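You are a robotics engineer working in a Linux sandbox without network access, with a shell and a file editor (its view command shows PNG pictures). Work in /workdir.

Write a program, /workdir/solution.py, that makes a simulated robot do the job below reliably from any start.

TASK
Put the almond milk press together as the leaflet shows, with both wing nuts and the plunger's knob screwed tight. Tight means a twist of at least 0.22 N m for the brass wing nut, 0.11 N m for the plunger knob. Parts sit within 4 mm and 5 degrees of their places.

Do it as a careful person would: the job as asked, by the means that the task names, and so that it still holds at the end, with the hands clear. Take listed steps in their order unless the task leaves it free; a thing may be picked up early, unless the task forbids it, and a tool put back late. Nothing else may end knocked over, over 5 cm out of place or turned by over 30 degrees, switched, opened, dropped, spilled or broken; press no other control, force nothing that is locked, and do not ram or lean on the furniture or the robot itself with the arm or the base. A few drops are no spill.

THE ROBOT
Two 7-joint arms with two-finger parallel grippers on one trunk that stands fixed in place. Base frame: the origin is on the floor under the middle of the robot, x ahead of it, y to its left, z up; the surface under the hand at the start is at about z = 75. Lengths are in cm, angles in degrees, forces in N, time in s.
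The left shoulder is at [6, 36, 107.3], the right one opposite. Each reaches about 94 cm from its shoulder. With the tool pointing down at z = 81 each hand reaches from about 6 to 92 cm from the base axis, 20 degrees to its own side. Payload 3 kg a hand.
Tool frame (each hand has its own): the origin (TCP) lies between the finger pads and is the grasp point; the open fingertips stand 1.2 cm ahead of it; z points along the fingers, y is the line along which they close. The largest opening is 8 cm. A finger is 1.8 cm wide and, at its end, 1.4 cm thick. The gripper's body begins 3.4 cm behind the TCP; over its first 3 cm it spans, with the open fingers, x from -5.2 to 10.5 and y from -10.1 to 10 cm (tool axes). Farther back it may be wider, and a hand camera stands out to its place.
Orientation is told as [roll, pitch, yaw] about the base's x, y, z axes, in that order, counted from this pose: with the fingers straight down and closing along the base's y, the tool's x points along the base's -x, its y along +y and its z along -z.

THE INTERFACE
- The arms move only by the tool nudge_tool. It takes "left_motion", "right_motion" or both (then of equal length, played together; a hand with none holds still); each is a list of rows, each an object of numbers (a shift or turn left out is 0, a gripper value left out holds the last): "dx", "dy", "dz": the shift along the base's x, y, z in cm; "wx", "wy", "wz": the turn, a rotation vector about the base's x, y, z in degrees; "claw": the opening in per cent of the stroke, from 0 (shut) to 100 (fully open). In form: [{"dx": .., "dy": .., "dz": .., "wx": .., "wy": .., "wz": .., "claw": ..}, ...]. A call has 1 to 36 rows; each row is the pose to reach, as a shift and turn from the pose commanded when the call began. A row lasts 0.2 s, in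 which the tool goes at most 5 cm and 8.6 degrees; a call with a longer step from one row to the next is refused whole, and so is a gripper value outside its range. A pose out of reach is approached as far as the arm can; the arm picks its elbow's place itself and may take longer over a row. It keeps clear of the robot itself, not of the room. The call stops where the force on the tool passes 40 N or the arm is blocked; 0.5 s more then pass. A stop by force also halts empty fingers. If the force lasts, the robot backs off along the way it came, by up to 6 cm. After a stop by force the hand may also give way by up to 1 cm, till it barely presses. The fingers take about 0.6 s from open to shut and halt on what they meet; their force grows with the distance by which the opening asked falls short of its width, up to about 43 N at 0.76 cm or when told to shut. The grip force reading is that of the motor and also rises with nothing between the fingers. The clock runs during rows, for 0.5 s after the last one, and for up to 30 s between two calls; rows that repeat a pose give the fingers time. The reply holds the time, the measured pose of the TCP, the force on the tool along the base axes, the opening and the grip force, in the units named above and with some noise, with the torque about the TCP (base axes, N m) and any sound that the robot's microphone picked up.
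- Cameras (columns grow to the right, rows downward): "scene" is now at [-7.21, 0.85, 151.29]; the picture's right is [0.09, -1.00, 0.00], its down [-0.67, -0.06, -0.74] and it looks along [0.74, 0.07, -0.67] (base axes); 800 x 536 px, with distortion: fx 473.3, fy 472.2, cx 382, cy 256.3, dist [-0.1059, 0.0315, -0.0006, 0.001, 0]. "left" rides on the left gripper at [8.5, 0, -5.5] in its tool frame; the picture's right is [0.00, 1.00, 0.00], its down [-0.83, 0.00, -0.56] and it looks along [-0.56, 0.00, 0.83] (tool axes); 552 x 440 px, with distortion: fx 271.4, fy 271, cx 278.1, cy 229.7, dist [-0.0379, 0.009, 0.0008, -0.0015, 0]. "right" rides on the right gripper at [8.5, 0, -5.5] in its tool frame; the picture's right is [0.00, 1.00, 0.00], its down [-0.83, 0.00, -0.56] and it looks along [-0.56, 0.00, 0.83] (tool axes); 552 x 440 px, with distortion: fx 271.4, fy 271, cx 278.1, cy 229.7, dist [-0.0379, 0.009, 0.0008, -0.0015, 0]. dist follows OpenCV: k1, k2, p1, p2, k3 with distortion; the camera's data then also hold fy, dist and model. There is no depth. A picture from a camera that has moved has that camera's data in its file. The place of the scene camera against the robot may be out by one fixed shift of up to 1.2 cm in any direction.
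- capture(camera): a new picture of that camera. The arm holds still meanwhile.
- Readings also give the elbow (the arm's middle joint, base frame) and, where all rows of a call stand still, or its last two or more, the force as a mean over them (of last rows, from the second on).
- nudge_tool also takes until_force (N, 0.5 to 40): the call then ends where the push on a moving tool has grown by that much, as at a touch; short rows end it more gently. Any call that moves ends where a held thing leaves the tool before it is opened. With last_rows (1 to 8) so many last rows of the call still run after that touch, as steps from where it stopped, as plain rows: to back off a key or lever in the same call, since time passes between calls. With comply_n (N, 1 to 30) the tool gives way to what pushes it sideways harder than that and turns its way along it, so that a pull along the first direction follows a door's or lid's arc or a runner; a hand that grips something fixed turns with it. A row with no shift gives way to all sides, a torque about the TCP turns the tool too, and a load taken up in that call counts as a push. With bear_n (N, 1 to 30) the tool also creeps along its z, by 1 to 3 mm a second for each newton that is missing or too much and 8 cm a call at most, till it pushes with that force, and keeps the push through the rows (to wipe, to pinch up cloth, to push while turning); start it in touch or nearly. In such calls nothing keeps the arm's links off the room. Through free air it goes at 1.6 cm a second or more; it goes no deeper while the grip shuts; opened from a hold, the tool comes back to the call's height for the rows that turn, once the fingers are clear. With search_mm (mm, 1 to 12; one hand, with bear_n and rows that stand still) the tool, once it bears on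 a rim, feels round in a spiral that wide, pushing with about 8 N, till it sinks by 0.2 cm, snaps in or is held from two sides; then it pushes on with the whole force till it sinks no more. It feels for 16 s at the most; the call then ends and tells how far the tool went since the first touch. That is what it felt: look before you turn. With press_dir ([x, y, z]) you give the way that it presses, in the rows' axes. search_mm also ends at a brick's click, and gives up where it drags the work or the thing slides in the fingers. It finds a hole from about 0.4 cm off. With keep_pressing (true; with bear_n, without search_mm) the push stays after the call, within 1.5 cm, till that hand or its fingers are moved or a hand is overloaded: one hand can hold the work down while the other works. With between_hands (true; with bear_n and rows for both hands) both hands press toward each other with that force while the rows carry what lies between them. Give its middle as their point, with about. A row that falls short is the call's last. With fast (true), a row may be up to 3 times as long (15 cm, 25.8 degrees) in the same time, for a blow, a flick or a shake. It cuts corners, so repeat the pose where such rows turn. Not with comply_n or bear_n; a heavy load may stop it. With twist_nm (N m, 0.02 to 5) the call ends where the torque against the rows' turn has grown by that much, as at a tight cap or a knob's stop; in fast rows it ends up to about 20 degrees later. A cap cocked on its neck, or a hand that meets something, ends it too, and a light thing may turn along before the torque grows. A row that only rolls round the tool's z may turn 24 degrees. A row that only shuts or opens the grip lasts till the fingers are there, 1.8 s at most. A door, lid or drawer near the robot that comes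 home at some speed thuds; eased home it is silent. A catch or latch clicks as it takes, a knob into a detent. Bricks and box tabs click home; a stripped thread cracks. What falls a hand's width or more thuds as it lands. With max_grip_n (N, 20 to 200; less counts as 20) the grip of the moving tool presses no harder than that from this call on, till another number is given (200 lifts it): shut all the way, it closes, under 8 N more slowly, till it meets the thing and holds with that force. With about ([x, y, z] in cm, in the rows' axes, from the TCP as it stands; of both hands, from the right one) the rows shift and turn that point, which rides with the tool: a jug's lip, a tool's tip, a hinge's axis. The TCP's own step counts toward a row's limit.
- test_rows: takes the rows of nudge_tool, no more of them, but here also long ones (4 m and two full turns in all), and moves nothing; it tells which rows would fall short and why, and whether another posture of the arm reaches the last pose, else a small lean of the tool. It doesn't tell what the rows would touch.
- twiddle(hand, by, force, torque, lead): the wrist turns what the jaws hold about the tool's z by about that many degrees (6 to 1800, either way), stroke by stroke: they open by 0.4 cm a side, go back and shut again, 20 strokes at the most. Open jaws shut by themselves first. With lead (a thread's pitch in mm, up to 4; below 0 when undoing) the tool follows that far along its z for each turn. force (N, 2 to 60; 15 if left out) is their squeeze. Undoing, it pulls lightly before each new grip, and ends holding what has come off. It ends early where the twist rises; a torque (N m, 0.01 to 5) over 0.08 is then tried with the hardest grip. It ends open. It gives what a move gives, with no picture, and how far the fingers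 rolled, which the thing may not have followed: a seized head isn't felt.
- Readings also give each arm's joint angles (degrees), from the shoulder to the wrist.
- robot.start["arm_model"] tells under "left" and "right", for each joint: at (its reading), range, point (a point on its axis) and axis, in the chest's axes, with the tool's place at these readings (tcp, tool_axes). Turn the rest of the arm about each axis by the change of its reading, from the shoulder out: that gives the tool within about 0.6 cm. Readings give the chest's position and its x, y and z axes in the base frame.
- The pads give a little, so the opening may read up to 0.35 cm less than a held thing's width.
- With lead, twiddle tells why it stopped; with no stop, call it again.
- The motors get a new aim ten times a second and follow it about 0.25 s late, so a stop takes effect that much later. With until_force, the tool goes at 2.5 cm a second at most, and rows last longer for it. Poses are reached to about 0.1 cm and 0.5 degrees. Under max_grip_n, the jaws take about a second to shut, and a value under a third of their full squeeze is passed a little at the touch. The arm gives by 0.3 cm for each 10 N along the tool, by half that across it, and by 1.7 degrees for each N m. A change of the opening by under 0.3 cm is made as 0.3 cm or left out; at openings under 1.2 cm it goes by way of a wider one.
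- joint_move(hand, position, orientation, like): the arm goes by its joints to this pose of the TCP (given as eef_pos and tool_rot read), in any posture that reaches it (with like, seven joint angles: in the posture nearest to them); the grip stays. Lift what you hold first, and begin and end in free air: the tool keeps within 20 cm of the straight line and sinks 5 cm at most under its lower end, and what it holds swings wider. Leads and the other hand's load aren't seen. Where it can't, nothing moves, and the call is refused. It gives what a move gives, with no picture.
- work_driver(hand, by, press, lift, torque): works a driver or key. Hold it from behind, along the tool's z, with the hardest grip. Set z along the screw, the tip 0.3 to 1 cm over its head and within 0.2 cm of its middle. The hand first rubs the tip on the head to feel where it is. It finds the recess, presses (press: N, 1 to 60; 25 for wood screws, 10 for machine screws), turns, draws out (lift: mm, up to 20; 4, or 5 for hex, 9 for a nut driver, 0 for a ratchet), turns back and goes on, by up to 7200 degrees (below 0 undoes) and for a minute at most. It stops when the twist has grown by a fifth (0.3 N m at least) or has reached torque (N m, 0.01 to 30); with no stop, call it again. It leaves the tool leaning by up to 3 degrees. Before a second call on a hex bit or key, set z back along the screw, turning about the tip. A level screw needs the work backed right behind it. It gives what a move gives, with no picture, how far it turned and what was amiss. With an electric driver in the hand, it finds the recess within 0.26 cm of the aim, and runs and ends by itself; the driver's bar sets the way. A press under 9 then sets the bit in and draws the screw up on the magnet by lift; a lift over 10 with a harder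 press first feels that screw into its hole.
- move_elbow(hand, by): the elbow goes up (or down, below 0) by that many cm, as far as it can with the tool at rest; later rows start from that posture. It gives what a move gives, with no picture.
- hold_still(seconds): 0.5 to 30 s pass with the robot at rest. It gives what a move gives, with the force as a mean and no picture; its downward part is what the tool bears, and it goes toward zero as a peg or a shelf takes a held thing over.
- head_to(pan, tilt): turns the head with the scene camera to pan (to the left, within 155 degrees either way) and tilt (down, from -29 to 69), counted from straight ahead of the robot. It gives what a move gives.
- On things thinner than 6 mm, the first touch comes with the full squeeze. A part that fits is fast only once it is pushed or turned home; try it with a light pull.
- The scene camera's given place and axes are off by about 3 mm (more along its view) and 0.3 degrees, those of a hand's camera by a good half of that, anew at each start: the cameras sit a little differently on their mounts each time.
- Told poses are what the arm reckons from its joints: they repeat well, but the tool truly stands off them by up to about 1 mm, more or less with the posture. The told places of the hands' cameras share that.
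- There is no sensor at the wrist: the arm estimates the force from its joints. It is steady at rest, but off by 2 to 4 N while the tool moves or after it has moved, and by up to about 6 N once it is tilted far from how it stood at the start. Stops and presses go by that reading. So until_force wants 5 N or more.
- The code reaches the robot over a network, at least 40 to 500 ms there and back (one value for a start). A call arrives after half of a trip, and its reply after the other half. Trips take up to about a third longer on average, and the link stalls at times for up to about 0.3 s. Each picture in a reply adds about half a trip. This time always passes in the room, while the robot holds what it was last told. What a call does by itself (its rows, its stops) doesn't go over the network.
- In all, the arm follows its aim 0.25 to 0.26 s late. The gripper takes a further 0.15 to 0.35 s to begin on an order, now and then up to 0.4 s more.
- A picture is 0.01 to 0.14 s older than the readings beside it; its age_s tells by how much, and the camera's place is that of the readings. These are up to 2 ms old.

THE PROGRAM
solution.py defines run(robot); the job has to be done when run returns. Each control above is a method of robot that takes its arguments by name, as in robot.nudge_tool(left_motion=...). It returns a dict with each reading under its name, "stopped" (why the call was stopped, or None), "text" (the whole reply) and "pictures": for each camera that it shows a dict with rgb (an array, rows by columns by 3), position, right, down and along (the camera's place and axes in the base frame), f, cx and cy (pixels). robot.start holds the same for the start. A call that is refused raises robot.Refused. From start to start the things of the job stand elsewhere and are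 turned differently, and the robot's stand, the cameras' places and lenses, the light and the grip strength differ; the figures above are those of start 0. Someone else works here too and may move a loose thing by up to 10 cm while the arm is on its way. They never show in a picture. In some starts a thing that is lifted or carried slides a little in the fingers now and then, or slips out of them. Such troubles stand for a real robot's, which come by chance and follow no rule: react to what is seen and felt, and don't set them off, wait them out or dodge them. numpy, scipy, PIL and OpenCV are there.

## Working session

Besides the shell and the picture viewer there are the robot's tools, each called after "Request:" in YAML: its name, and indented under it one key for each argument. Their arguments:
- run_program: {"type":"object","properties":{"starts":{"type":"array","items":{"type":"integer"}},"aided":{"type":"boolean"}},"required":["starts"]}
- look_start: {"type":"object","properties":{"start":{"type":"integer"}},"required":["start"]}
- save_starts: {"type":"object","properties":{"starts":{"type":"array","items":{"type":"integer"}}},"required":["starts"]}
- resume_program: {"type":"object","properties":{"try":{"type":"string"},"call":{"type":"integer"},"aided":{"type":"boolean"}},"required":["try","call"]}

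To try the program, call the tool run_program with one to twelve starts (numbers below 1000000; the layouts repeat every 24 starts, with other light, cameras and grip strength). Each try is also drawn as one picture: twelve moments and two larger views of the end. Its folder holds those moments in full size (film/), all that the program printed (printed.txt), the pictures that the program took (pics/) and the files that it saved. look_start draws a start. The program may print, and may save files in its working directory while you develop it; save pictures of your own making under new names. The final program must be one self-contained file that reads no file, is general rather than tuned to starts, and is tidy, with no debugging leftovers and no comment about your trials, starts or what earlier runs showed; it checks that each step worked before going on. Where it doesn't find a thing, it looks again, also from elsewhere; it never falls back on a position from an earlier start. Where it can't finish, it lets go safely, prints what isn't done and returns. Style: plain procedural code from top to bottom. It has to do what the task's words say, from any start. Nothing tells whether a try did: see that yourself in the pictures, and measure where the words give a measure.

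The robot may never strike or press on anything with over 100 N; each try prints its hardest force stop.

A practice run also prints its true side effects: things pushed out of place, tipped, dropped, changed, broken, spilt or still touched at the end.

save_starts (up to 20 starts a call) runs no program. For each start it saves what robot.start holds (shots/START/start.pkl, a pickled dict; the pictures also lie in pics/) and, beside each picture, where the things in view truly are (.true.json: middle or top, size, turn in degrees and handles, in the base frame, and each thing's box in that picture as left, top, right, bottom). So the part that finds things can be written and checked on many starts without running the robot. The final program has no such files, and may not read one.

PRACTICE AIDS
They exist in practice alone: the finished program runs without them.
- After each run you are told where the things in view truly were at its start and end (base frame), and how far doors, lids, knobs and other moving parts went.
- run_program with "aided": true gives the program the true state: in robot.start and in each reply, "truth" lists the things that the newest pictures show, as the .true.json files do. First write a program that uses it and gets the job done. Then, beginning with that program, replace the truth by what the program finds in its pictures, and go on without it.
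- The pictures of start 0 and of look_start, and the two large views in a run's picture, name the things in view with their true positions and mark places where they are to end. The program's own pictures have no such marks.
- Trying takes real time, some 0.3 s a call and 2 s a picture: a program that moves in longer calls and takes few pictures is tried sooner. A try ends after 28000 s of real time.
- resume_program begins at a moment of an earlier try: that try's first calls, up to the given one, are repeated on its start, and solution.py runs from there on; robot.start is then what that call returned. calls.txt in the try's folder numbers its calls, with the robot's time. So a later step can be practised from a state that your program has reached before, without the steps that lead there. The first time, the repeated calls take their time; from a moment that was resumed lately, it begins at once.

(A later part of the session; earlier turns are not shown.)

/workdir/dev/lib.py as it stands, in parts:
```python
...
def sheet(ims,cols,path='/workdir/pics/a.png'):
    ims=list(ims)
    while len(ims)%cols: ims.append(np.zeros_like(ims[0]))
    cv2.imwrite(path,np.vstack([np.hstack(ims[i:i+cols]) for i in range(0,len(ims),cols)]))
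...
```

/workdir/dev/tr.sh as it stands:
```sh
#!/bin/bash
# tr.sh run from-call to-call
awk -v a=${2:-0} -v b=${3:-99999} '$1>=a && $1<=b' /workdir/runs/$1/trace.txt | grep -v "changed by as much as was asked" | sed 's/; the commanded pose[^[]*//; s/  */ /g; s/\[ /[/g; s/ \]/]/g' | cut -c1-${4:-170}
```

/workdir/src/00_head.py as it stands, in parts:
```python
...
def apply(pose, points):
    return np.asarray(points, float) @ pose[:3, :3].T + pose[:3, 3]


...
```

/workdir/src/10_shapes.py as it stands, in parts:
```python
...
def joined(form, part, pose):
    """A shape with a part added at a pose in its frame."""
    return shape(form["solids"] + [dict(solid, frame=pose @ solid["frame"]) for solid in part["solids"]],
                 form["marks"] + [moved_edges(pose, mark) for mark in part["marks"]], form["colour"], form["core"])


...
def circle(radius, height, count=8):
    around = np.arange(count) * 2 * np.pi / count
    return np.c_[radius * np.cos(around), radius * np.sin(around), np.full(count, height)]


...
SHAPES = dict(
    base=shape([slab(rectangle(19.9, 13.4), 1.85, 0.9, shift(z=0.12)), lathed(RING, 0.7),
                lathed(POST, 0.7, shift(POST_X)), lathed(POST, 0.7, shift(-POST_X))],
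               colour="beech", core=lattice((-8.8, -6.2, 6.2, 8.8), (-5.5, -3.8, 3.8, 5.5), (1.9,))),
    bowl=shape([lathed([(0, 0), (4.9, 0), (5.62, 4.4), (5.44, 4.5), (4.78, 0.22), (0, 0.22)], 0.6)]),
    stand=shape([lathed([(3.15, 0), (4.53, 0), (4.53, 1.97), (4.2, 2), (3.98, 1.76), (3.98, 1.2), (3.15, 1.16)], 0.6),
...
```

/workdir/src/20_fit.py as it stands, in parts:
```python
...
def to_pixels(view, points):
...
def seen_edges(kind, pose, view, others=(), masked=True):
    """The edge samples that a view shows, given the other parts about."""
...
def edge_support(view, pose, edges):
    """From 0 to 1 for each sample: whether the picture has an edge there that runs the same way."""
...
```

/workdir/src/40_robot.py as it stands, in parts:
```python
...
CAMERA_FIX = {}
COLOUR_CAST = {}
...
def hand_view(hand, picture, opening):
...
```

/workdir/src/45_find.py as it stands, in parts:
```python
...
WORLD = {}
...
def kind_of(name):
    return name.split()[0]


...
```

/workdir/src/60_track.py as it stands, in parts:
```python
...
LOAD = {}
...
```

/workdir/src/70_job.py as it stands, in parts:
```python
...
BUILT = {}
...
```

```bash
cd /workdir && dev/tr.sh 017_start14 0 99999 150 | grep -v "locate_press True\|measure_load True" | head -150
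```

```text
 12 10.9 find press s0.74 [65.6 -5.6 83.9] t0
 12 10.9 find leaflet s0.44 [92.3 -6.1 88.7] t0
 12 10.9 find board 1 s0.63 [63.8 24.5 75.4] t0
 12 10.9 find board 2 s0.66 [63.9 -35.9 75.4] t0
 12 10.9 find sleeve 1 s0.88 [66.7 28. 82.4] t0
 12 10.9 find sleeve 2 s0.76 [63.5 -36.5 82.4] t0
 12 10.9 find crossbar s0.56 [69.5 43.2 76.] t1
 12 10.9 find bowl s0.58 [75.9 15.2 78.2] t0
 12 10.9 find cylinder s0.78 [67. -23.2 79.7] t0
 12 10.9 find plunger s0.54 [82.1 -38.7 83.9] t9
 12 10.9 find stand s0.77 [60.2 12.7 77.] t0
 12 10.9 find disc s0.80 [50.5 -25.7 76.8] t0
 12 10.9 find knob s0.88 [53.3 -44.7 77.8] t1
 12 10.9 find nut 1 s0.59 [48.5 -1.6 75.7] t92
 12 10.9 find nut 2 s0.54 [68.4 -50.7 75.8] t91
 12 10.9 draw_nearer -> None
 12 10.9 ===== bowl
 12 10.9 best_pick bowl cost 0.7 left [71.2 12.5 80.] slant 9 span 59 swing 12 bend 35 roll -31 goals 1
 18 52.1 locate True s0.62 bowl@[76. 15.2 78.2] t0 e[0.04 0.09 0.02] T0
 18 52.1 best_pick bowl cost 0.1 left [71.5 12.2 80.1] slant 8 span 60 swing 12 bend 36 roll -27 goals 1
 25 60.8 best_goal final True left [60.3 -6.2 81.2] slant 9 span 58 swing 12 bend 33 roll -36
 30 69.1 locate_press False s0.25 press@[65.7 -5.5 83.9] t0 e[0.17 0.07 -0.06] T0 yaw 81.5
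 34 73.7 feel_down of 1.29 short 0.44 F[-0.5, 3.2, -0.5] stop
 34 73.7 insert -> True
 37 76.4 check_seated True s0.49 bowl@[65.8 -5.6 79.3] t1 e[0.15 0.06 -0.06] T0 off [-0.07 -0.15 0.01]
 37 76.4 ===== stand
 37 76.4 best_pick stand cost 1.8 right [60.2 12.7 77.5] slant 0 span 65 swing 0 bend 46 roll -124 goals 1
 45 96.1 locate True s0.78 stand@[60.2 12.8 77.] t0 e[0.02 0.06 -0.] T0
 45 96.1 best_pick stand cost 1.2 right [60.2 12.8 77.5] slant 0 span 65 swing 0 bend 47 roll -125 goals 1
 52 105.4 best_goal final True right [65.7 -5.6 79.] slant 0 span 59 swing -0 bend 38 roll -85
 61 120.5 feel_down of 4.96 short 0.40 F[0.7, -0.8, -0.9] stop
 61 120.5 insert -> True
 64 123.2 locate_press False s0.23 press@[65.6 -5.5 83.9] t0 e[0.06 0.07 -0.06] T0 yaw 81.2
 64 123.2 check_seated True s0.54 stand@[65.5 -5.5 78.5] t1 e[0.03 0.12 -0.12] T0 off [0.05 0.05 0.]
 64 123.2 ===== disc
 64 123.2 best_pick disc cost 1.2 left [50.5 -25.7 77.6] slant 0 span 68 swing 1 bend 52 roll -81 goals 1
 72 141.8 locate True s0.75 disc@[50.6 -25.6 76.8] t1 e[0.13 0.05 -0.01] T0
 72 141.8 best_pick disc cost 0.5 left [50.6 -25.6 77.6] slant 1 span 68 swing -0 bend 51 roll -82 goals 1
 79 150.9 best_goal final True left [65.5 -5.4 80.3] slant 1 span 64 swing 1 bend 46 roll -18
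 88 164.6 feel_down of 1.89 short 0.54 F[-0.2, 3.3, 1.5] stop
 89 181.9 ! left {'bear_n': 10, 'search_mm': 2, 'press_dir': [0, 0, -1]} [] F [-0.1, -0.1, 7.0] z 80.25
 90 182.7 insert -> True
 93 186.0 locate_press False s0.22 press@[65.6 -5.6 83.9] t0 e[0.1 0.02 -0.06] T0 yaw 81.6
 93 186.0 check_seated True s0.52 disc@[65.6 -5.7 79.5] t2 e[0.03 0.04 -0.1] T0 off [-0.13 -0.12 0.]
 93 186.0 ===== cylinder
 93 186.0 best_pick cylinder cost 0.9 right [70.8 -23. 82.9] slant 12 span 57 swing 18 bend 41 roll -97 goals 1
 100 201.5 locate True s0.77 cylinder@[67.1 -23.2 79.7] t0 e[0.09 0.05 -0.03] T0
 100 201.5 best_pick cylinder cost 0.3 right [70.8 -22.9 83.] slant 12 span 57 swing 18 bend 41 roll -98 goals 1
 107 210.3 best_goal final True right [69.2 -5.3 85.9] slant 12 span 60 swing 16 bend 43 roll -83
 116 222.0 feel_down of 1.72 short 0.83 F[0.4, -1.6, -2.5] stop
 117 239.3 ! right {'bear_n': 10, 'search_mm': 2, 'press_dir': [0, 0, -1]} [] F [-0.3, -0.7, 4.5] z 85.93
 118 240.6 feel_down of 0.34 short 0.35 F[1.3, -0.8, -1.8] stop
 118 240.6 insert -> True
 121 243.3 check_seated True s0.67 cylinder@[65.4 -5.5 82.6] t1 e[-0.06 0.02 -0.11] T0 off [-0.05 0.1 0.01]
 121 243.3 ===== plunger
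 121 243.3 best_pick plunger cost 2.2 right [83. -38.6 90.1] slant 3 span 67 swing -0 bend 59 roll -8 goals 1
 125 250.7 locate True s0.58 plunger@[82. -38.7 83.9] t10 e[-0.15 0.03 -0.05] T12
 125 250.7 best_pick plunger cost 1.7 right [83.1 -38.5 90.] slant 2 span 68 swing -0 bend 60 roll -7 goals 1
 132 259.5 best_goal final True right [65.9 -5.9 93.4] slant 14 span 61 swing 14 bend 64 roll -125
 142 277.3 feel_down of 8.26 short 0.45 F[0.3, 0.4, -0.9] stop
 142 277.3 insert -> True
 145 280.0 check_seated True s0.29 plunger@[65.3 -5.5 87.3] t0 e[-0.15 0.23 -0.14] T0 off [-0.01 0.11 0.]
 145 280.0 ===== sleeve 1
 145 280.0 best_pick sleeve 1 cost 1.6 left [66.8 28. 88.3] slant 0 span 53 swing 0 bend 42 roll -50 goals 1
 152 294.9 locate True s0.91 sleeve 1@[66.8 28.1 82.4] t0 e[0.04 0.07 -0.04] T0
 152 294.9 best_pick sleeve 1 cost 1.0 left [66.8 28.1 88.3] slant 0 span 53 swing -0 bend 41 roll -47 goals 1
 158 304.3 ! left {} stopped in row 5 (left hand): the held thing left the tool[] F [0.3, 2.1, 0.3] z 92.31
 164 312.1 find sleeve 1 s0.87 [66.8 28.1 82.4] t0
 164 312.1 search -> None
 164 312.1 best_pick sleeve 1 cost 1.6 left [66.8 28.1 88.3] slant 0 span 53 swing 0 bend 41 roll -28 goals 1
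 168 318.9 locate True s0.90 sleeve 1@[66.8 28.1 82.4] t0 e[0.01 0.05 -0.02] T0
 168 318.9 best_pick sleeve 1 cost 1.0 left [66.8 28.2 88.3] slant 0 span 52 swing -0 bend 41 roll -25 goals 1
 175 328.3 best_goal final True left [66.7 2.2 90.1] slant 1 span 61 swing 0 bend 53 roll 52
 185 346.8 feel_down of 16.60 short -0.04 F[0.5, 1.1, 0.9] 
 185 346.8 insert -> True
 188 349.5 check_seated True s0.81 sleeve 1@[66.7 2.1 83.5] t0 e[0.04 0.03 -0.12] T0 off [-0.02 0.02 0.]
 188 349.5 ===== sleeve 2
 188 349.5 best_pick sleeve 2 cost 1.6 right [63.5 -36.5 88.3] slant 0 span 49 swing -0 bend 38 roll 10 goals 1
 194 362.4 locate True s0.75 sleeve 2@[63.5 -36.4 82.4] t0 e[-0.03 0.09 -0.02] T0
 194 362.4 best_pick sleeve 2 cost 1.0 right [63.5 -36.4 88.3] slant 0 span 49 swing -0 bend 38 roll 10 goals 1
 201 372.2 best_goal final True right [64.5 -13.3 90.2] slant 0 span 54 swing 0 bend 45 roll 59
 211 390.4 feel_down of 16.57 short 0.03 F[-3.8, 2.3, -1.1] 
 211 390.4 insert -> True
 214 393.5 check_seated True s0.80 sleeve 2@[64.4 -13.3 83.5] t0 e[-0.01 0.04 -0.12] T0 off [0.07 0.16 0.]
 214 393.5 ===== crossbar
 214 393.5 best_pick crossbar cost 2.2 left [65.9 44.4 76.7] slant 13 span 49 swing -11 bend 12 roll -36 goals 1
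 220 405.8 find crossbar s0.16 [71.8 42.7 75.8] t0
 220 405.8 locate True s0.33 crossbar@[69.5 43.2 76.] t2 e[-0.09 0.12 -0.32] T6
 220 405.8 best_pick crossbar cost 1.6 left [65.9 44.4 76.7] slant 14 span 49 swing -11 bend 11 roll -36 goals 1
 227 415.0 best_goal final True left [66.1 -1.7 91.3] slant 13 span 59 swing -15 bend 43 roll -78
 229 420.4 measure_load False s0.23 w3.60 crossbar@[59.7 -4.8 102.1] t0 e[0.04 -0.07 -0.04] T1 grip [-3.71 -0.01 1.5 -0.21 0.07 -0.97]
 232 424.0 measure_load False s0.24 w3.60 crossbar@[65.8 -5.5 97.1] t0 e[0.06 -0.04 -0.01] T1 grip [-3.71 -0.01 1.5 -0.21 0.07 -0.97]
 232 424.0 insert -> False
 232 424.0 best_goal final True left [66.2 -1.6 91.3] slant 13 span 59 swing -15 bend 43 roll -78
 234 426.6 measure_load False s0.15 w3.60 crossbar@[59.7 -4.7 101.7] t0 e[0.1 -0. 0.03] T1 grip [-3.71 -0.01 1.5 -0.21 0.07 -0.97]
 237 430.5 measure_load False s0.23 w3.58 crossbar@[65.8 -5.6 97.1] t0 e[0.05 -0.01 0.01] T1 grip [-3.71 -0.01 1.5 -0.21 0.07 -0.97]
 237 430.5 insert -> False
 237 430.5 best_goal final True left [66.2 -1.6 91.3] slant 13 span 59 swing -15 bend 42 roll -77
 239 433.1 measure_load False s0.15 w3.58 crossbar@[59.8 -4.8 101.8] t0 e[0.13 -0. 0.] T2 grip [-3.71 -0.01 1.5 -0.21 0.07 -0.97]
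 242 436.8 measure_load False s0.22 w3.58 crossbar@[65.9 -5.6 97.1] t0 e[0.11 -0.06 -0.01] T2 grip [-3.71 -0.01 1.5 -0.21 0.07 -0.97]
 242 436.8 insert -> False
 242 436.8 best_goal final True left [66.2 -1.6 91.3] slant 13 span 59 swing -15 bend 42 roll -77
 244 439.4 measure_load False s0.22 w3.58 crossbar@[59.7 -4.8 101.8] t0 e[0.03 -0.04 -0.] T2 grip [-3.71 -0.01 1.5 -0.21 0.07 -0.97]
 247 443.2 measure_load False s0.22 w3.58 crossbar@[65.9 -5.6 97.1] t0 e[0.1 -0.07 -0.03] T2 grip [-3.71 -0.01 1.5 -0.21 0.07 -0.97]
 247 443.2 insert -> False
 247 443.2 best_goal final True left [66.2 -1.6 91.3] slant 13 span 59 swing -15 bend 42 roll -77
 247 443.2 best_goal final False left [52.8 -25.8 77.7] slant 13 span 65 swing 4 bend 33 roll -4
 250 456.2 feel_down of 3.20 short 0.53 F[-1.5, 2.2, 0.3] stop
 252 458.9 set_aside -> None
 252 458.9 best_pick crossbar cost 1.0 right [56.8 -32.5 77.7] slant 12 span 45 swing 21 bend 31 roll 43 goals 1
 259 475.3 locate True s0.53 crossbar@[54.8 -29.2 76.9] t1 e[0.06 0.02 0.09] T0
 259 475.3 best_pick crossbar cost 0.4 right [56.7 -32.4 77.7] slant 13 span 46 swing 22 bend 31 roll 42 goals 1
 266 484.5 best_goal final True right [66.3 -1.7 91.4] slant 12 span 63 swing -11 bend 65 roll -45
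 280 501.8 feel_down of 6.70 short 6.32 F[-0.1, -0.6, -1.4] stop
 281 506.2 ! right {'bear_n': 10, 'search_mm': 2, 'press_dir': [0, 0, -1]} stopped in row 3 (right hand): it sank and bears again, or is held from two
 282 507.4 feel_down of 3.51 short 3.51 F[-0.2, -0.9, -1.0] stop
 283 513.7 ! right {'bear_n': 10, 'search_mm': 2, 'press_dir': [0, 0, -1]} stopped in row 3 (right hand): it sank and bears again, or is held from two
 284 515.0 feel_down of 0.48 short 0.48 F[0.5, -0.8, -1.9] stop
 284 515.0 insert -> True
 287 517.5 check_seated True s0.78 crossbar@[65.7 -5.5 90.7] t1 e[0.11 0.06 -0.13] T0 off [0. 0.09 0.]
 287 517.5 ===== nut 1
 287 517.5 best_pick nut 1 cost 2.6 left [49. -1.7 76.3] slant 2 span 50 swing -2 bend 28 roll 22 goals 1
 293 531.2 find nut 1 s0.45 [48.4 -1.6 75.8] t89
 293 531.2 locate True s0.50 nut 1@[48.4 -1.6 75.8] t93 e[-0.06 0.04 0.01] T90
 293 531.2 best_pick nut 1 cost 1.9 left [49.1 -1.8 76.4] slant 9 span 52 swing -6 bend 38 roll 18 goals 1
 300 541.5 best_goal final True left [67. 2.7 93.8] slant 84 span 64 swing -79 bend 93 roll -131
 310 558.0 locate_press False s0.22 press@[65.7 -6.1 83.9] t0 e[0.21 -0.45 -0.06] T0 yaw 84.0
 313 561.9 move_exactly FAILED [-0.04 -0.26 0.25 -0.47 -0.03 -0.37]
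 314 563.1 feel_down of 1.25 short 1.23 F[0.2, -1.4, 1.9] stop
 315 580.4 ! left {'bear_n': 10, 'search_mm': 2, 'press_dir': [0, 0, -1]} [] F [5.1, -3.0, 7.5] z 93.83
 316 581.6 feel_down of 1.17 short 1.16 F[5.3, -2.9, 1.9] stop
 317 598.8 ! left {'bear_n': 10, 'search_mm': 2, 'press_dir': [0, 0, -1]} [] F [4.8, -2.7, 8.3] z 93.78
 318 600.0 feel_down of 1.12 short 1.11 F[3.4, -4.0, 0.1] stop
 319 617.3 ! left {'bear_n': 10, 'search_mm': 2, 'press_dir': [0, 0, -1]} [] F [5.5, 1.1, 7.0] z 93.73
 320 618.5 feel_down of 1.07 short 1.06 F[5.6, -0.7, 1.8] stop
 321 619.3 insert -> False
 321 619.3 best_goal final True left [66.7 2.4 92.9] slant 75 span 63 swing -73 bend 87 roll -132
 323 620.8 measure_load False s0.16 w3.58 nut 1@[66.7 1.9 94.8] t0 e[0.08 -0.33 0.64] T3 grip [-0.56 0.13 0.62 -0.97 0. -0.26]
 323 620.8 find press none
 323 620.8 locate_press False s0.25 press@[65.7 -6.1 83.9] t0 e[0.01 -0.95 -0.46] T3 yaw 84.0
 324 627.5 ! left {} ['heard: thud'] F [0.6, 0.8, 0.6] z 116.03
 330 633.1 find press s0.28 [68. 8.2 85.3] t0
 330 633.1 search -> None
 330 633.1 hover -> False
 330 633.1 best_goal final True left [68.2 16.7 92.9] slant 75 span 62 swing -67 bend 92 roll -135
 332 665.3 measure_load False s0.14 w3.55 nut 1@[68.1 16. 116.4] t0 e[0.08 -0.65 0.79] T38 grip [-0.56 0.13 0.62 -0.97 0. -0.26]
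 332 665.3 locate_press False s0.00 press@[68. 8.2 83.9] t0 e[0.18 0.48 -0.66] T4 yaw 89.0
 338 675.0 find press s0.23 [67.8 8.5 85.3] t0
 342 710.9 ! left {'until_force': 6} stopped in row 11 (left hand): the held thing left the tool['heard: thud'] F [0.5, 1.2, -0.1] z 99.85
 342 710.9 feel_down of 41.05 short 24.79 F[0.5, 1.2, -0.1] stop
```

View /workdir/runs/017_start14/film.png

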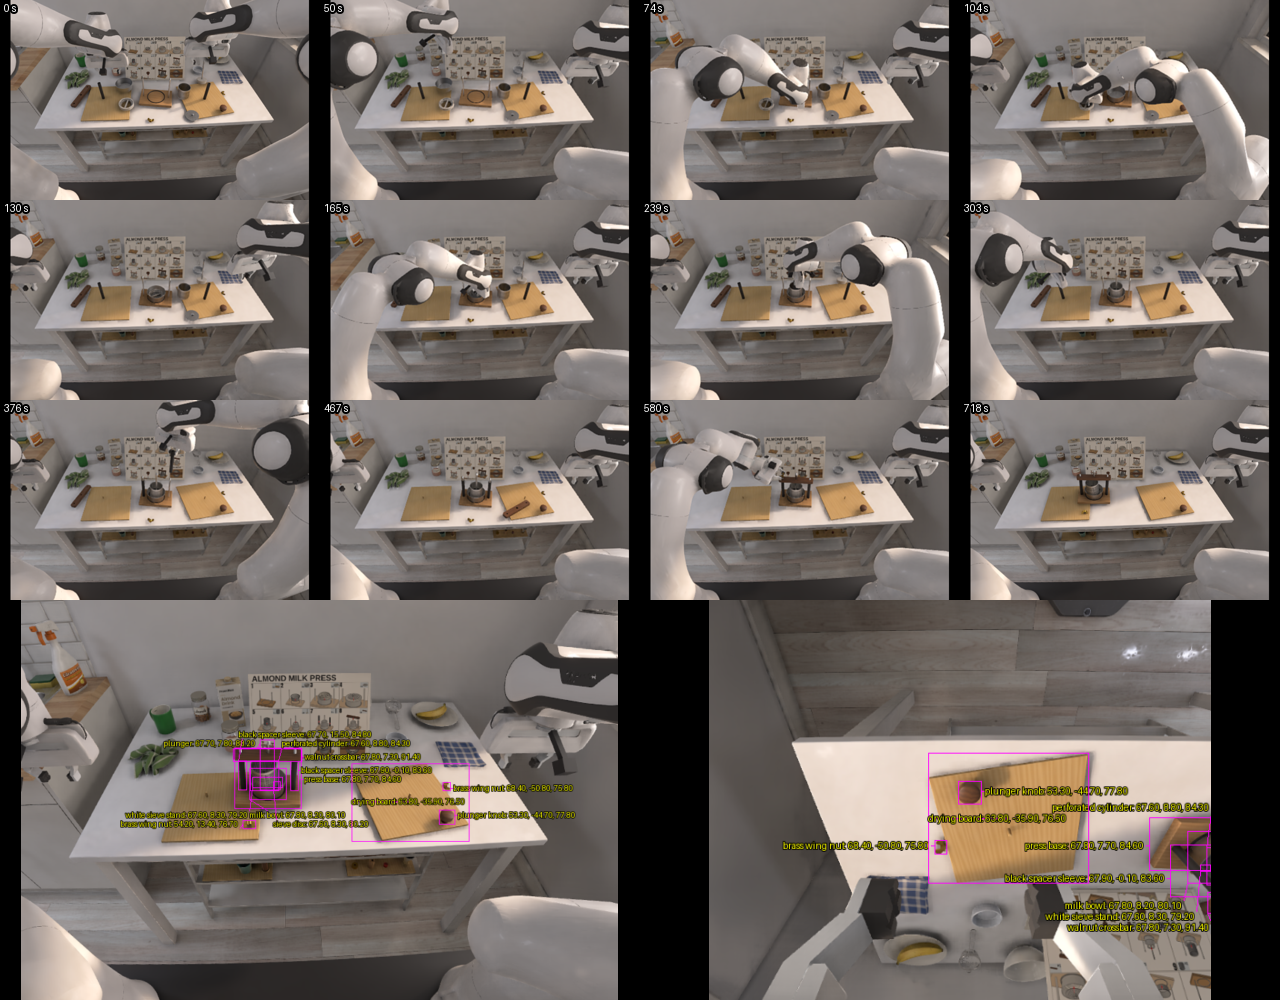

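```bash
cd /workdir && dev/tr.sh 017_start14 293 324 190; echo; echo START6; dev/tr.sh 017_start6 0 99999 170 | awk '/===== nut 1/{f=1} f' | head -90
```

```text
 293 531.2 find nut 1 s0.45 [48.4 -1.6 75.8] t89
 293 531.2 locate True s0.50 nut 1@[48.4 -1.6 75.8] t93 e[-0.06 0.04 0.01] T90
 293 531.2 best_pick nut 1 cost 1.9 left [49.1 -1.8 76.4] slant 9 span 52 swing -6 bend 38 roll 18 goals 1
 300 541.5 measure_load True s0.43 w3.60 nut 1@[48.5 -1.6 79.8] t93 e[-0.02 0.03 0.03] T90 grip [0.44 -0.04 0.58 -0.99 -0.03 -0.11]
 300 541.5 best_goal final True left [67. 2.7 93.8] slant 84 span 64 swing -79 bend 93 roll -131
 303 548.9 measure_load True s0.52 w3.60 nut 1@[66.9 2.2 104.9] t3 e[0.12 0.06 -0.11] T3 grip [0.43 0.02 0.57 -0.99 0.02 -0.11]
 303 548.9 locate_press True s0.30 press@[65.7 -6. 83.9] t0 e[0.23 -0.41 -0.06] T0 yaw 84.2
 306 552.2 measure_load True s0.30 w3.60 nut 1@[66.5 1.8 94.9] t19 e[0.1 0.12 0.18] T3 grip [0.11 -0. 0.46 -0.98 0.01 0.22]
 306 552.2 locate_press True s0.28 press@[65.7 -6.1 83.9] t0 e[0.21 -0.45 -0.06] T0 yaw 84.0
 310 558.0 measure_load True s0.39 w3.60 nut 1@[66.6 1.7 95.1] t28 e[0.32 0.17 0.84] T22 grip [-0.56 0.13 0.62 -0.97 0. -0.26]
 310 558.0 locate_press False s0.22 press@[65.7 -6.1 83.9] t0 e[0.21 -0.45 -0.06] T0 yaw 84.0
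 313 561.9 move_exactly FAILED [-0.04 -0.26 0.25 -0.47 -0.03 -0.37]
 314 563.1 feel_down of 1.25 short 1.23 F[0.2, -1.4, 1.9] stop
 315 580.4 ! left {'bear_n': 10, 'search_mm': 2, 'press_dir': [0, 0, -1]} [] F [5.1, -3.0, 7.5] z 93.83
 316 581.6 feel_down of 1.17 short 1.16 F[5.3, -2.9, 1.9] stop
 317 598.8 ! left {'bear_n': 10, 'search_mm': 2, 'press_dir': [0, 0, -1]} [] F [4.8, -2.7, 8.3] z 93.78
 318 600.0 feel_down of 1.12 short 1.11 F[3.4, -4.0, 0.1] stop
 319 617.3 ! left {'bear_n': 10, 'search_mm': 2, 'press_dir': [0, 0, -1]} [] F [5.5, 1.1, 7.0] z 93.73
 320 618.5 feel_down of 1.07 short 1.06 F[5.6, -0.7, 1.8] stop
 321 619.3 insert -> False
 321 619.3 best_goal final True left [66.7 2.4 92.9] slant 75 span 63 swing -73 bend 87 roll -132
 323 620.8 measure_load False s0.16 w3.58 nut 1@[66.7 1.9 94.8] t0 e[0.08 -0.33 0.64] T3 grip [-0.56 0.13 0.62 -0.97 0. -0.26]
 323 620.8 find press none
 323 620.8 locate_press False s0.25 press@[65.7 -6.1 83.9] t0 e[0.01 -0.95 -0.46] T3 yaw 84.0
 324 627.5 ! left {} ['heard: thud'] F [0.6, 0.8, 0.6] z 116.03

START6
 213 371.0 ===== nut 1
 213 371.0 best_pick nut 1 cost 3.2 right [50.7 -23. 76.3] slant 2 span 40 swing 0 bend 17 roll 1 goals 1
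 219 383.4 find nut 1 s0.52 [51.1 -22.9 75.8] t94
 219 383.4 locate True s0.54 nut 1@[51.2 -22.9 75.8] t98 e[-0.13 -0.01 0.01] T90
 219 383.4 best_pick nut 1 cost 2.8 right [50.7 -23. 76.3] slant 4 span 41 swing 0 bend 20 roll 1 goals 1
 226 393.3 measure_load True s0.42 w3.59 nut 1@[51.1 -23. 80.] t86 e[-0.35 -0.17 0.18] T87 grip [-0.47 -0. 0.29 1. -0. 0.01]
 226 393.3 best_goal final True right [70.1 -8.3 93.8] slant 91 span 64 swing 84 bend 97 roll 46
 229 400.1 measure_load True s0.46 w3.59 nut 1@[70. -8. 101.5] t2 e[0.03 -0.21 0.38] T2 grip [-0.47 0.01 0.29 1. -0.01 0.04]
 229 400.1 find press s0.27 [75.3 -10.2 85.3] t0
 229 400.1 locate_press False s0.10 press@[69.9 -0.3 83.9] t0 e[-0.02 0.04 -0.06] T0 yaw 90.9
 235 416.7 find press s0.54 [69.8 -0.4 85.3] t0
 235 416.7 search -> None
 235 416.7 hover -> False
 235 416.7 best_goal final True right [70. -8.4 93.7] slant 92 span 65 swing 84 bend 100 roll 47
 237 450.3 measure_load True s0.44 w3.59 nut 1@[69.9 -8.1 115.2] t3 e[-0.04 -0.24 0.4] T2 grip [-0.73 -0.02 0.35 1. -0.04 0.]
 237 450.3 locate_press True s0.43 press@[69.8 -0.1 83.9] t0 e[-0.05 0.17 -0.06] T0 yaw 91.3
 240 454.8 measure_load True s0.48 w3.59 nut 1@[70.1 -7.9 94.5] t4 e[0.07 -0.18 0.4] T2 grip [-0.73 -0.01 0.33 1. 0.01 -0.04]
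 240 454.8 locate_press False s0.10 press@[69.8 -0.1 83.9] t0 e[-0.05 0.17 -0.06] T0 yaw 91.3
 244 458.0 measure_load True s0.50 w3.59 nut 1@[70.1 -7.9 94.4] t1 e[0. -0.23 0.35] T2 grip [-0.74 0.01 0.33 1. -0.01 -0.03]
 244 458.0 locate_press False s0.17 press@[69.8 -0.1 83.9] t0 e[-0.05 0.17 -0.06] T0 yaw 91.3
 248 461.9 feel_down of 1.46 short 1.43 F[1.5, -0.3, -1.2] stop
 249 467.9 ! right {'bear_n': 10, 'search_mm': 2, 'press_dir': [0, 0, -1]} stopped in row 3 (right hand): it sank and bears again, or is held from two sides[] F [-0.3, 0.
 250 469.0 feel_down of 0.80 short 0.80 F[0.3, 0.4, -1.1] stop
 251 484.0 ! right {'bear_n': 10, 'search_mm': 2, 'press_dir': [0, 0, -1]} [] F [8.1, 3.3, 8.5] z 94.59
 252 485.2 feel_down of 0.84 short 0.82 F[3.1, 0.8, -1.6] stop
 253 502.4 ! right {'bear_n': 10, 'search_mm': 2, 'press_dir': [0, 0, -1]} [] F [5.6, -1.2, 6.8] z 94.51
 254 503.6 feel_down of 0.76 short 0.75 F[4.6, 0.1, -0.9] stop
 255 504.6 insert -> False
 255 504.6 best_goal final True right [70.1 -8.2 94.] slant 88 span 64 swing 81 bend 97 roll 48
 257 506.0 measure_load True s0.52 w3.57 nut 1@[70.1 -8.1 94.5] t6 e[0.02 -0.17 0.35] T8 grip [-0.74 -0. 0.16 1. -0.01 0.07]
 257 506.0 find press s0.09 [66.2 -2.5 85.3] t0
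 257 506.0 locate_press False s0.02 press@[69.8 -0.1 83.9] t0 e[-0.95 1.67 -0.06] T0 yaw 91.3
 264 518.0 find press s0.39 [70.4 -1.7 85.3] t0
 264 518.0 search -> None
 264 518.0 hover -> False
 264 518.0 best_goal final True right [69.4 -9.7 94.] slant 94 span 62 swing 87 bend 98 roll 44
 266 548.2 measure_load True s0.46 w3.57 nut 1@[69.3 -9.5 115.4] t1 e[-0. -0.2 0.38] T2 grip [-0.74 -0.02 0.17 1. 0.01 0.06]
 266 548.2 find press s0.51 [70.9 -1.5 85.3] t0
 266 548.2 notice_changes ['press']
 266 548.2 hover -> False
 266 548.2 best_goal final True right [69.6 -9.4 94.] slant 93 span 67 swing 79 bend 108 roll 49
 266 548.2 best_goal none
 266 548.2 best_goal none
 270 588.2 ! right {'until_force': 6} stopped in row 3 (right hand): the held thing left the tool['heard: thud'] F [0.6, 0.3, 0.4] z 103.89
 270 588.2 feel_down of 41.16 short 28.87 F[0.6, 0.3, 0.4] stop
```

```bash
cd /workdir && dev/tr.sh 017_start17 0 99999 165 | awk '/===== nut 1/{f=1} f' | grep -v "^ *[0-9]* [0-9.]* roll" | head -100
```

```text
 211 434.5 ===== nut 1
 211 434.5 best_pick nut 1 cost 2.4 right [67.3 -31.6 77.3] slant 7 span 56 swing -3 bend 40 roll -14 goals 1
 217 449.4 find nut 1 s0.31 [66.6 -31.9 77.2] t65
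 217 449.4 locate True s0.48 nut 1@[66.8 -31.8 76.7] t85 e[-0.09 -0.18 -0.1] T90
 217 449.4 best_pick nut 1 cost 1.7 right [67.4 -31.5 77.4] slant 7 span 56 swing -3 bend 40 roll -15 goals 1
 224 461.5 measure_load True s0.53 w3.59 nut 1@[66.5 -31.9 81.] t93 e[-0.43 -0.28 0.21] T90 grip [0.88 0.01 0.38 -1. -0.01 -0.06]
 224 461.5 best_goal final True right [64.5 -12.5 94.2] slant 86 span 61 swing 73 bend 101 roll -139
 227 469.6 measure_load True s0.51 w3.59 nut 1@[64.5 -12.2 104.8] t0 e[0.08 -0.29 -0.5] T3 grip [0.88 0. 0.38 -1. -0.01 -0.06]
 227 469.6 locate_press True s0.42 press@[65.4 -4.1 83.9] t0 e[-0.24 0.31 -0.06] T0 yaw 82.5
 230 473.7 measure_load True s0.27 w3.59 nut 1@[64.3 -11.8 95.] t18 e[0.03 -0.27 -0.] T3 grip [0.37 -0. 0.4 -0.97 -0.01 0.24]
 230 473.7 locate_press True s0.29 press@[65.4 -4.2 83.9] t0 e[-0.21 0.23 -0.06] T0 yaw 82.3
 232 477.0 measure_load False s0.00 w3.59 nut 1@[64.3 -11.9 94.5] t0 e[0.03 -0.26 -0.03] T21 grip [0.37 -0. 0.4 -0.97 -0.01 0.24]
 232 477.0 insert -> False
 232 477.0 best_goal final True right [64.4 -12.4 93.5] slant 104 span 58 swing 93 bend 105 roll -146
 234 480.2 measure_load False s0.00 w3.59 nut 1@[64.3 -11.9 94.4] t0 e[0.02 -0.28 -0.07] T21 grip [0.37 -0. 0.4 -0.97 -0.01 0.24]
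 234 480.2 find press none
 234 480.2 locate_press False s0.23 press@[65.4 -4.2 83.9] t0 e[-0.21 0.23 -0.06] T0 yaw 82.3
 241 494.7 find press s0.52 [65.4 -4.5 85.3] t0
 241 494.7 search -> None
 241 494.7 hover -> False
 241 494.7 best_goal final True right [64.2 -12.7 93.5] slant 104 span 57 swing 93 bend 105 roll -147
 243 528.7 measure_load True s0.56 w3.59 nut 1@[64.2 -12. 115.3] t18 e[0.01 -0.13 -0.44] T21 grip [0.8 0. 0.43 -1. -0.01 -0.06]
 243 528.7 locate_press False s0.00 press@[65.4 -4.5 83.9] t0 e[-0.22 -0.13 -0.06] T0 yaw 81.1
 249 540.3 find press s0.55 [65.4 -4.5 85.3] t0
 249 540.3 search -> None
 249 540.3 hover -> False
 249 540.3 best_goal final True right [64.5 -12.6 94.1] slant 86 span 61 swing 73 bend 101 roll -139
 251 575.8 measure_load True s0.54 w3.59 nut 1@[64.3 -12.3 115.3] t0 e[0.03 -0.24 -0.34] T3 grip [0.8 0. 0.44 -1. -0.01 -0.07]
 251 575.8 locate_press False s0.00 press@[65.4 -4.5 83.9] t0 e[-0.16 -0.13 -0.06] T0 yaw 82.2
 257 587.2 find press s0.54 [65.4 -4.5 85.3] t0
 257 587.2 search -> None
 257 587.2 hover -> False
 257 587.2 best_goal final True right [64.5 -12.6 94.1] slant 86 span 61 swing 73 bend 101 roll -139
 257 587.2 best_goal final False right [54.3 17.4 77.4] slant 4 span 64 swing -5 bend 47 roll -69
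 260 630.6 feel_down of 3.20 short 0.61 F[0.7, -0.8, -1.4] stop
 262 633.6 set_aside -> None
 262 633.6 best_pick nut 1 cost 2.4 right [54.4 17.3 77.5] slant 6 span 65 swing -8 bend 48 roll -66 goals 1
 264 636.1 find nut 1 s0.31 [54.7 16.6 76.8] t90
 264 636.1 locate True s0.48 nut 1@[54.7 16.8 76.9] t93 e[0.1 -0.25 0.14] T90
 264 636.1 best_pick nut 1 cost 1.8 right [54.4 17.3 77.5] slant 9 span 65 swing -10 bend 51 roll -62 goals 1
 271 647.9 measure_load True s0.47 w3.59 nut 1@[54.8 16.7 80.9] t93 e[0.07 -0.22 0.15] T90 grip [0.54 -0.02 0.65 -0.99 0.01 -0.1]
 271 647.9 best_goal final True right [64.6 -12.8 93.9] slant 84 span 61 swing 71 bend 100 roll -137
 273 654.3 measure_load True s0.54 w3.59 nut 1@[64.4 -12.2 104.8] t0 e[0.06 -0.18 -0.35] T3 grip [0.54 -0.02 0.65 -0.99 0.01 -0.1]
 273 654.3 locate_press True s0.49 press@[65.4 -4. 83.9] t0 e[-0.22 0.36 -0.06] T0 yaw 82.2
 276 658.4 measure_load True s0.39 w3.59 nut 1@[64.4 -11.8 94.4] t1 e[0.03 -0.31 -0.48] T3 grip [0.7 -0.02 0.55 -1. 0. -0.1]
 276 658.4 locate_press True s0.30 press@[65.4 -4.1 83.9] t0 e[-0.24 0.26 -0.06] T0 yaw 82.6
 280 665.1 feel_down of 1.49 short 0.63 F[-2.4, -3.8, 0.3] stop
 281 670.1 ! right {'bear_n': 10, 'search_mm': 2, 'press_dir': [0, 0, -1]} stopped in row 3 (right hand): it sank and bears again, or is held from two sides[] F [-4.
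 282 671.2 insert -> True
 285 674.4 locate_press True s0.50 press@[65.4 -4.5 83.9] t0 e[-0.2 -0.07 -0.06] T0 yaw 83.7
 285 674.4 check_seated True s0.45 nut 1@[64.5 -12.2 93.3] t0 e[-0.03 -0.06 -0.12] T0 off [0.05 0.09 0.]
 288 680.6 locate_press True s0.48 press@[65.5 -4.5 83.9] t0 e[-0.11 -0.1 -0.06] T0 yaw 82.7
 288 680.6 measure_on_press True s0.55 nut 1@[64.5 -12.2 93.3] t1 e[-0.03 -0.12 -0.11] T0 z 92.24
 316 784.3 ! right {'twist_nm': 0.3} stopped in row 22 (right hand): the torque grew by the amount asked[] F [-2.1, -1.0, -1.4] z 93.22
 329 801.3 pull_nut_tight -> False
 336 836.9 ! right {'twist_nm': 0.3} stopped in row 12 (right hand): the torque grew by the amount asked[] F [0.6, -1.2, -1.0] z 93.06
 348 853.7 pull_nut_tight -> True
 352 858.8 locate_press True s0.53 press@[65.6 -4.6 83.9] t0 e[-0.08 -0.16 -0.06] T0 yaw 82.4
 352 858.8 measure_on_press True s0.54 nut 1@[64.6 -12.3 92.5] t2 e[-0.05 -0.1 -0.06] T0 z 91.49
 352 858.8 screw_on -> True
 352 858.8 ===== nut 2
 352 858.8 best_pick nut 2 cost 2.5 left [72.4 27. 77.3] slant 8 span 61 swing 7 bend 47 roll -35 goals 1
 358 873.4 find nut 2 s0.39 [71.9 27.7 76.8] t85
 358 873.4 locate True s0.39 nut 2@[71.9 27.7 76.8] t85 e[-0.19 0.07 0.01] T90
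 358 873.4 best_pick nut 2 cost 1.8 left [72.3 27.2 77.5] slant 7 span 61 swing 6 bend 46 roll -36 goals 1
 365 885.8 measure_load True s0.42 w3.59 nut 2@[71.9 27.7 80.9] t93 e[-0.1 0.05 0.05] T90 grip [0.52 0.04 0.73 -1. 0.02 -0.08]
 365 885.8 best_goal final True left [66.9 3.8 93.9] slant 86 span 64 swing -78 bend 96 roll -135
 368 893.5 measure_load True s0.45 w3.59 nut 2@[66.8 3.3 105.1] t1 e[-0.04 -0.05 -0.16] T3 grip [0.52 0.04 0.72 -1. 0.02 -0.07]
 368 893.5 locate_press True s0.31 press@[65.5 -4.7 83.9] t0 e[-0.21 -0.27 -0.06] T0 yaw 86.4
 371 897.9 measure_load True s0.40 w3.59 nut 2@[65.9 3.1 94.4] t3 e[0.03 0.05 -0.17] T3 grip [0.53 -0.01 0.69 -0.99 -0. -0.12]
 371 897.9 locate_press False s0.17 press@[65.5 -4.7 83.9] t0 e[-0.21 -0.27 -0.06] T0 yaw 86.4
 375 905.0 feel_down of 1.52 short 0.90 F[1.3, 1.8, 0.9] stop
 376 922.5 ! left {'bear_n': 10, 'search_mm': 2, 'press_dir': [0, 0, -1]} [] F [4.7, 0.3, 9.4] z 94.48
 377 923.9 feel_down of 0.83 short 0.85 F[2.0, 1.1, 0.9] stop
 378 941.4 ! left {'bear_n': 10, 'search_mm': 2, 'press_dir': [0, 0, -1]} [] F [-1.9, 2.5, 8.6] z 94.37
 379 942.9 feel_down of 0.72 short 0.68 F[-0.3, 0.3, 2.2] stop
 380 960.2 ! left {'bear_n': 10, 'search_mm': 2, 'press_dir': [0, 0, -1]} [] F [0.0, -0.3, 8.2] z 94.15
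 381 961.8 feel_down of 0.50 short 0.37 F[1.7, 0.3, 1.6] stop
 381 961.8 insert -> True
 382 963.5 ! left {} ['heard: thud'] F [2.0, 0.7, -0.1] z 94.01
 384 965.0 locate_press False s0.05 press@[65.5 -4.7 83.9] t0 e[-0.21 -0.27 -0.06] T0 yaw 86.4
 384 965.0 check_seated False s0.02 nut 2@[66. 3.1 93.3] t1 e[1.4 15.2 0.68] T0 off [-0.02 -0.01 0.]
 384 965.0 best_pick nut 2 cost 0.6 left [66. 3.1 94.4] slant 1 span 60 swing -1 bend 55 roll -80 goals 1
 386 973.0 find press s0.29 [65.5 -4.2 85.3] t0
 386 973.0 find nut 2 s0.41 [55.5 3. 75.7] t120
 386 973.0 find nut 2 none
 386 973.0 find nut 2 s0.40 [55.5 3. 75.9] t129
 386 973.0 locate False s0.40 nut 2@[66. 3.1 93.3] t1 e[1.4 15.2 0.68] T0
 392 1000.4 find nut 2 s0.48 [55.4 2.7 75.7] t119
 392 1000.4 search -> None
 392 1000.4 best_pick nut 2 cost inf - goals 1
 392 1000.4 best_pick nut 2 cost 12.4 left [54.9 2.6 76.6] slant 28 span 48 swing 53 bend 12 roll -92 goals 48
 395 1025.1 find press s0.41 [65.6 -4.5 85.3] t0
 397 1038.7 find nut 2 s0.34 [55.6 2.9 75.9] t135
 397 1038.7 locate True s0.38 nut 2@[55.5 2.8 75.7] t122 e[-0.02 -0.08 0.01] T122
 397 1038.7 best_pick nut 2 cost inf - goals 1
 397 1038.7 best_pick nut 2 cost 11.9 left [55. 2.8 76.6] slant 28 span 48 swing 53 bend 13 roll -91 goals 48
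 404 1052.4 measure_load False s0.23 w1.62 nut 2@[55.5 2.8 79.7] t122 e[-0.22 0.34 -0.15] T107 grip [0.05 0.01 1.11 -0.9 0.42 0.11]
 404 1052.4 best_goal final False left [54.8 16.4 78.1] slant 12 span 46 swing 22 bend 30 roll 47
 408 1068.9 feel_down of 3.20 short 0.50 F[-1.8, -0.8, 0.2] stop
```

```bash
cd /workdir && ls runs/017_start14/pics | head -8; ls runs/017_start14/pics | wc -l; cat >> dev/lib.py <<'E'
def load_trace(run):
    d='/workdir/runs/'+run; T=pickle.load(open(d+'/trace.pkl','rb')); CAMERA_FIX.update(T['fix']); COLOUR_CAST.update(T['cast'])
    fs=sorted(f for f in glob.glob(d+'/pics/*.png') if not f.split('/')[-1].startswith('000_'))
    T['files']=fs; T['dir']=d
    return T
E
python3 - <<'E'
exec(open('/workdir/dev/lib.py').read())
T=load_trace('017_start14'); print(len(T['files']),len(T['looks'])); print([f.split('/')[-1] for f in T['files'][:12]]); print([(l['call'],l['hand']) for l in T['looks'][:12]])
E
head -12 runs/017_start14/calls.txt | cut -c1-200
```

```text
000_left.json
000_left.png
000_right.json
000_right.png
000_scene.json
000_scene.png
002_left.json
002_left.png
174
84 84
['002_left.png', '003_right.png', '005_left.png', '006_right.png', '009_left.png', '010_right.png', '013_left.png', '014_right.png', '020_left.png', '022_left.png', '031_left.png', '033_left.png']
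[(2, 'left'), (3, 'right'), (5, 'left'), (6, 'right'), (8, 'left'), (9, 'right'), (11, 'left'), (12, 'right'), (16, 'left'), (18, 'left'), (25, 'left'), (27, 'left')]
1 2.0 s nudge_tool
2 2.1 s capture
3 2.3 s capture
4 4.8 s nudge_tool
5 5.0 s capture
6 5.2 s capture
7 8.1 s nudge_tool
8 8.2 s capture
9 8.4 s capture
10 10.9 s nudge_tool
11 11.0 s capture
12 11.3 s capture
```

```bash
cd /workdir && cat >> dev/lib.py <<'E'
def trace_view(T,call):
    i=[l['call'] for l in T['looks']].index(call); l=T['looks'][i]
    pic=dict(l['pic'],rgb=cv2.imread(T['files'][i])[...,::-1].copy())
    WORLD.clear(); WORLD.update(l['world']); BUILT.clear(); BUILT.update(l['built']); LOAD.clear(); LOAD.update(l['load'])
    SHAPES['press']=SHAPES['base']
    for n,p in BUILT.items(): SHAPES['press']=joined(SHAPES['press'],SHAPES[kind_of(n)],p)
    v=hand_view(l['hand'],pic,l['opening']); v['truth']=l['truth']; v['tag']=l['tag']; v['hand']=l['hand']; v['opening']=l['opening']
    return v
def full(v,items=(),text=''):
    im=np.ascontiguousarray(v['rgb'][...,::-1])
    for k,p in items:
        e=seen_edges(k,p,v)
        if not len(e): continue
        for u,q in zip(to_pixels(v,apply(p,e[:,:3])),edge_support(v,p,e)):
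            cv2.circle(im,(int(u[0]*16),int(u[1]*16)),12,(0,255,0) if q>.5 else (0,0,255),-1,cv2.LINE_AA,4)
    if (v['pose'][:3,1]@Z)>0.3 or abs(v['tool'][2,2])>.7: im=np.ascontiguousarray(im[::-1,::-1])
    cv2.putText(im,text,(3,14),0,0.5,(255,0,0),1,cv2.LINE_AA); return im
E
python3 - <<'E'
exec(open('/workdir/dev/lib.py').read())
ims=[]
for run,calls in (('017_start14',(303,306)),('017_start6',(229,240)),('017_start17',(227,230))):
    T=load_trace(run)
    for c in calls:
        v=trace_view(T,c); ims.append(full(v,[('press',WORLD['press'])],'%s %d'%(run,c)))
sheet([ims[i] for i in (0,2,4,1,3,5)],3)
E
```

```text
(no output)
```

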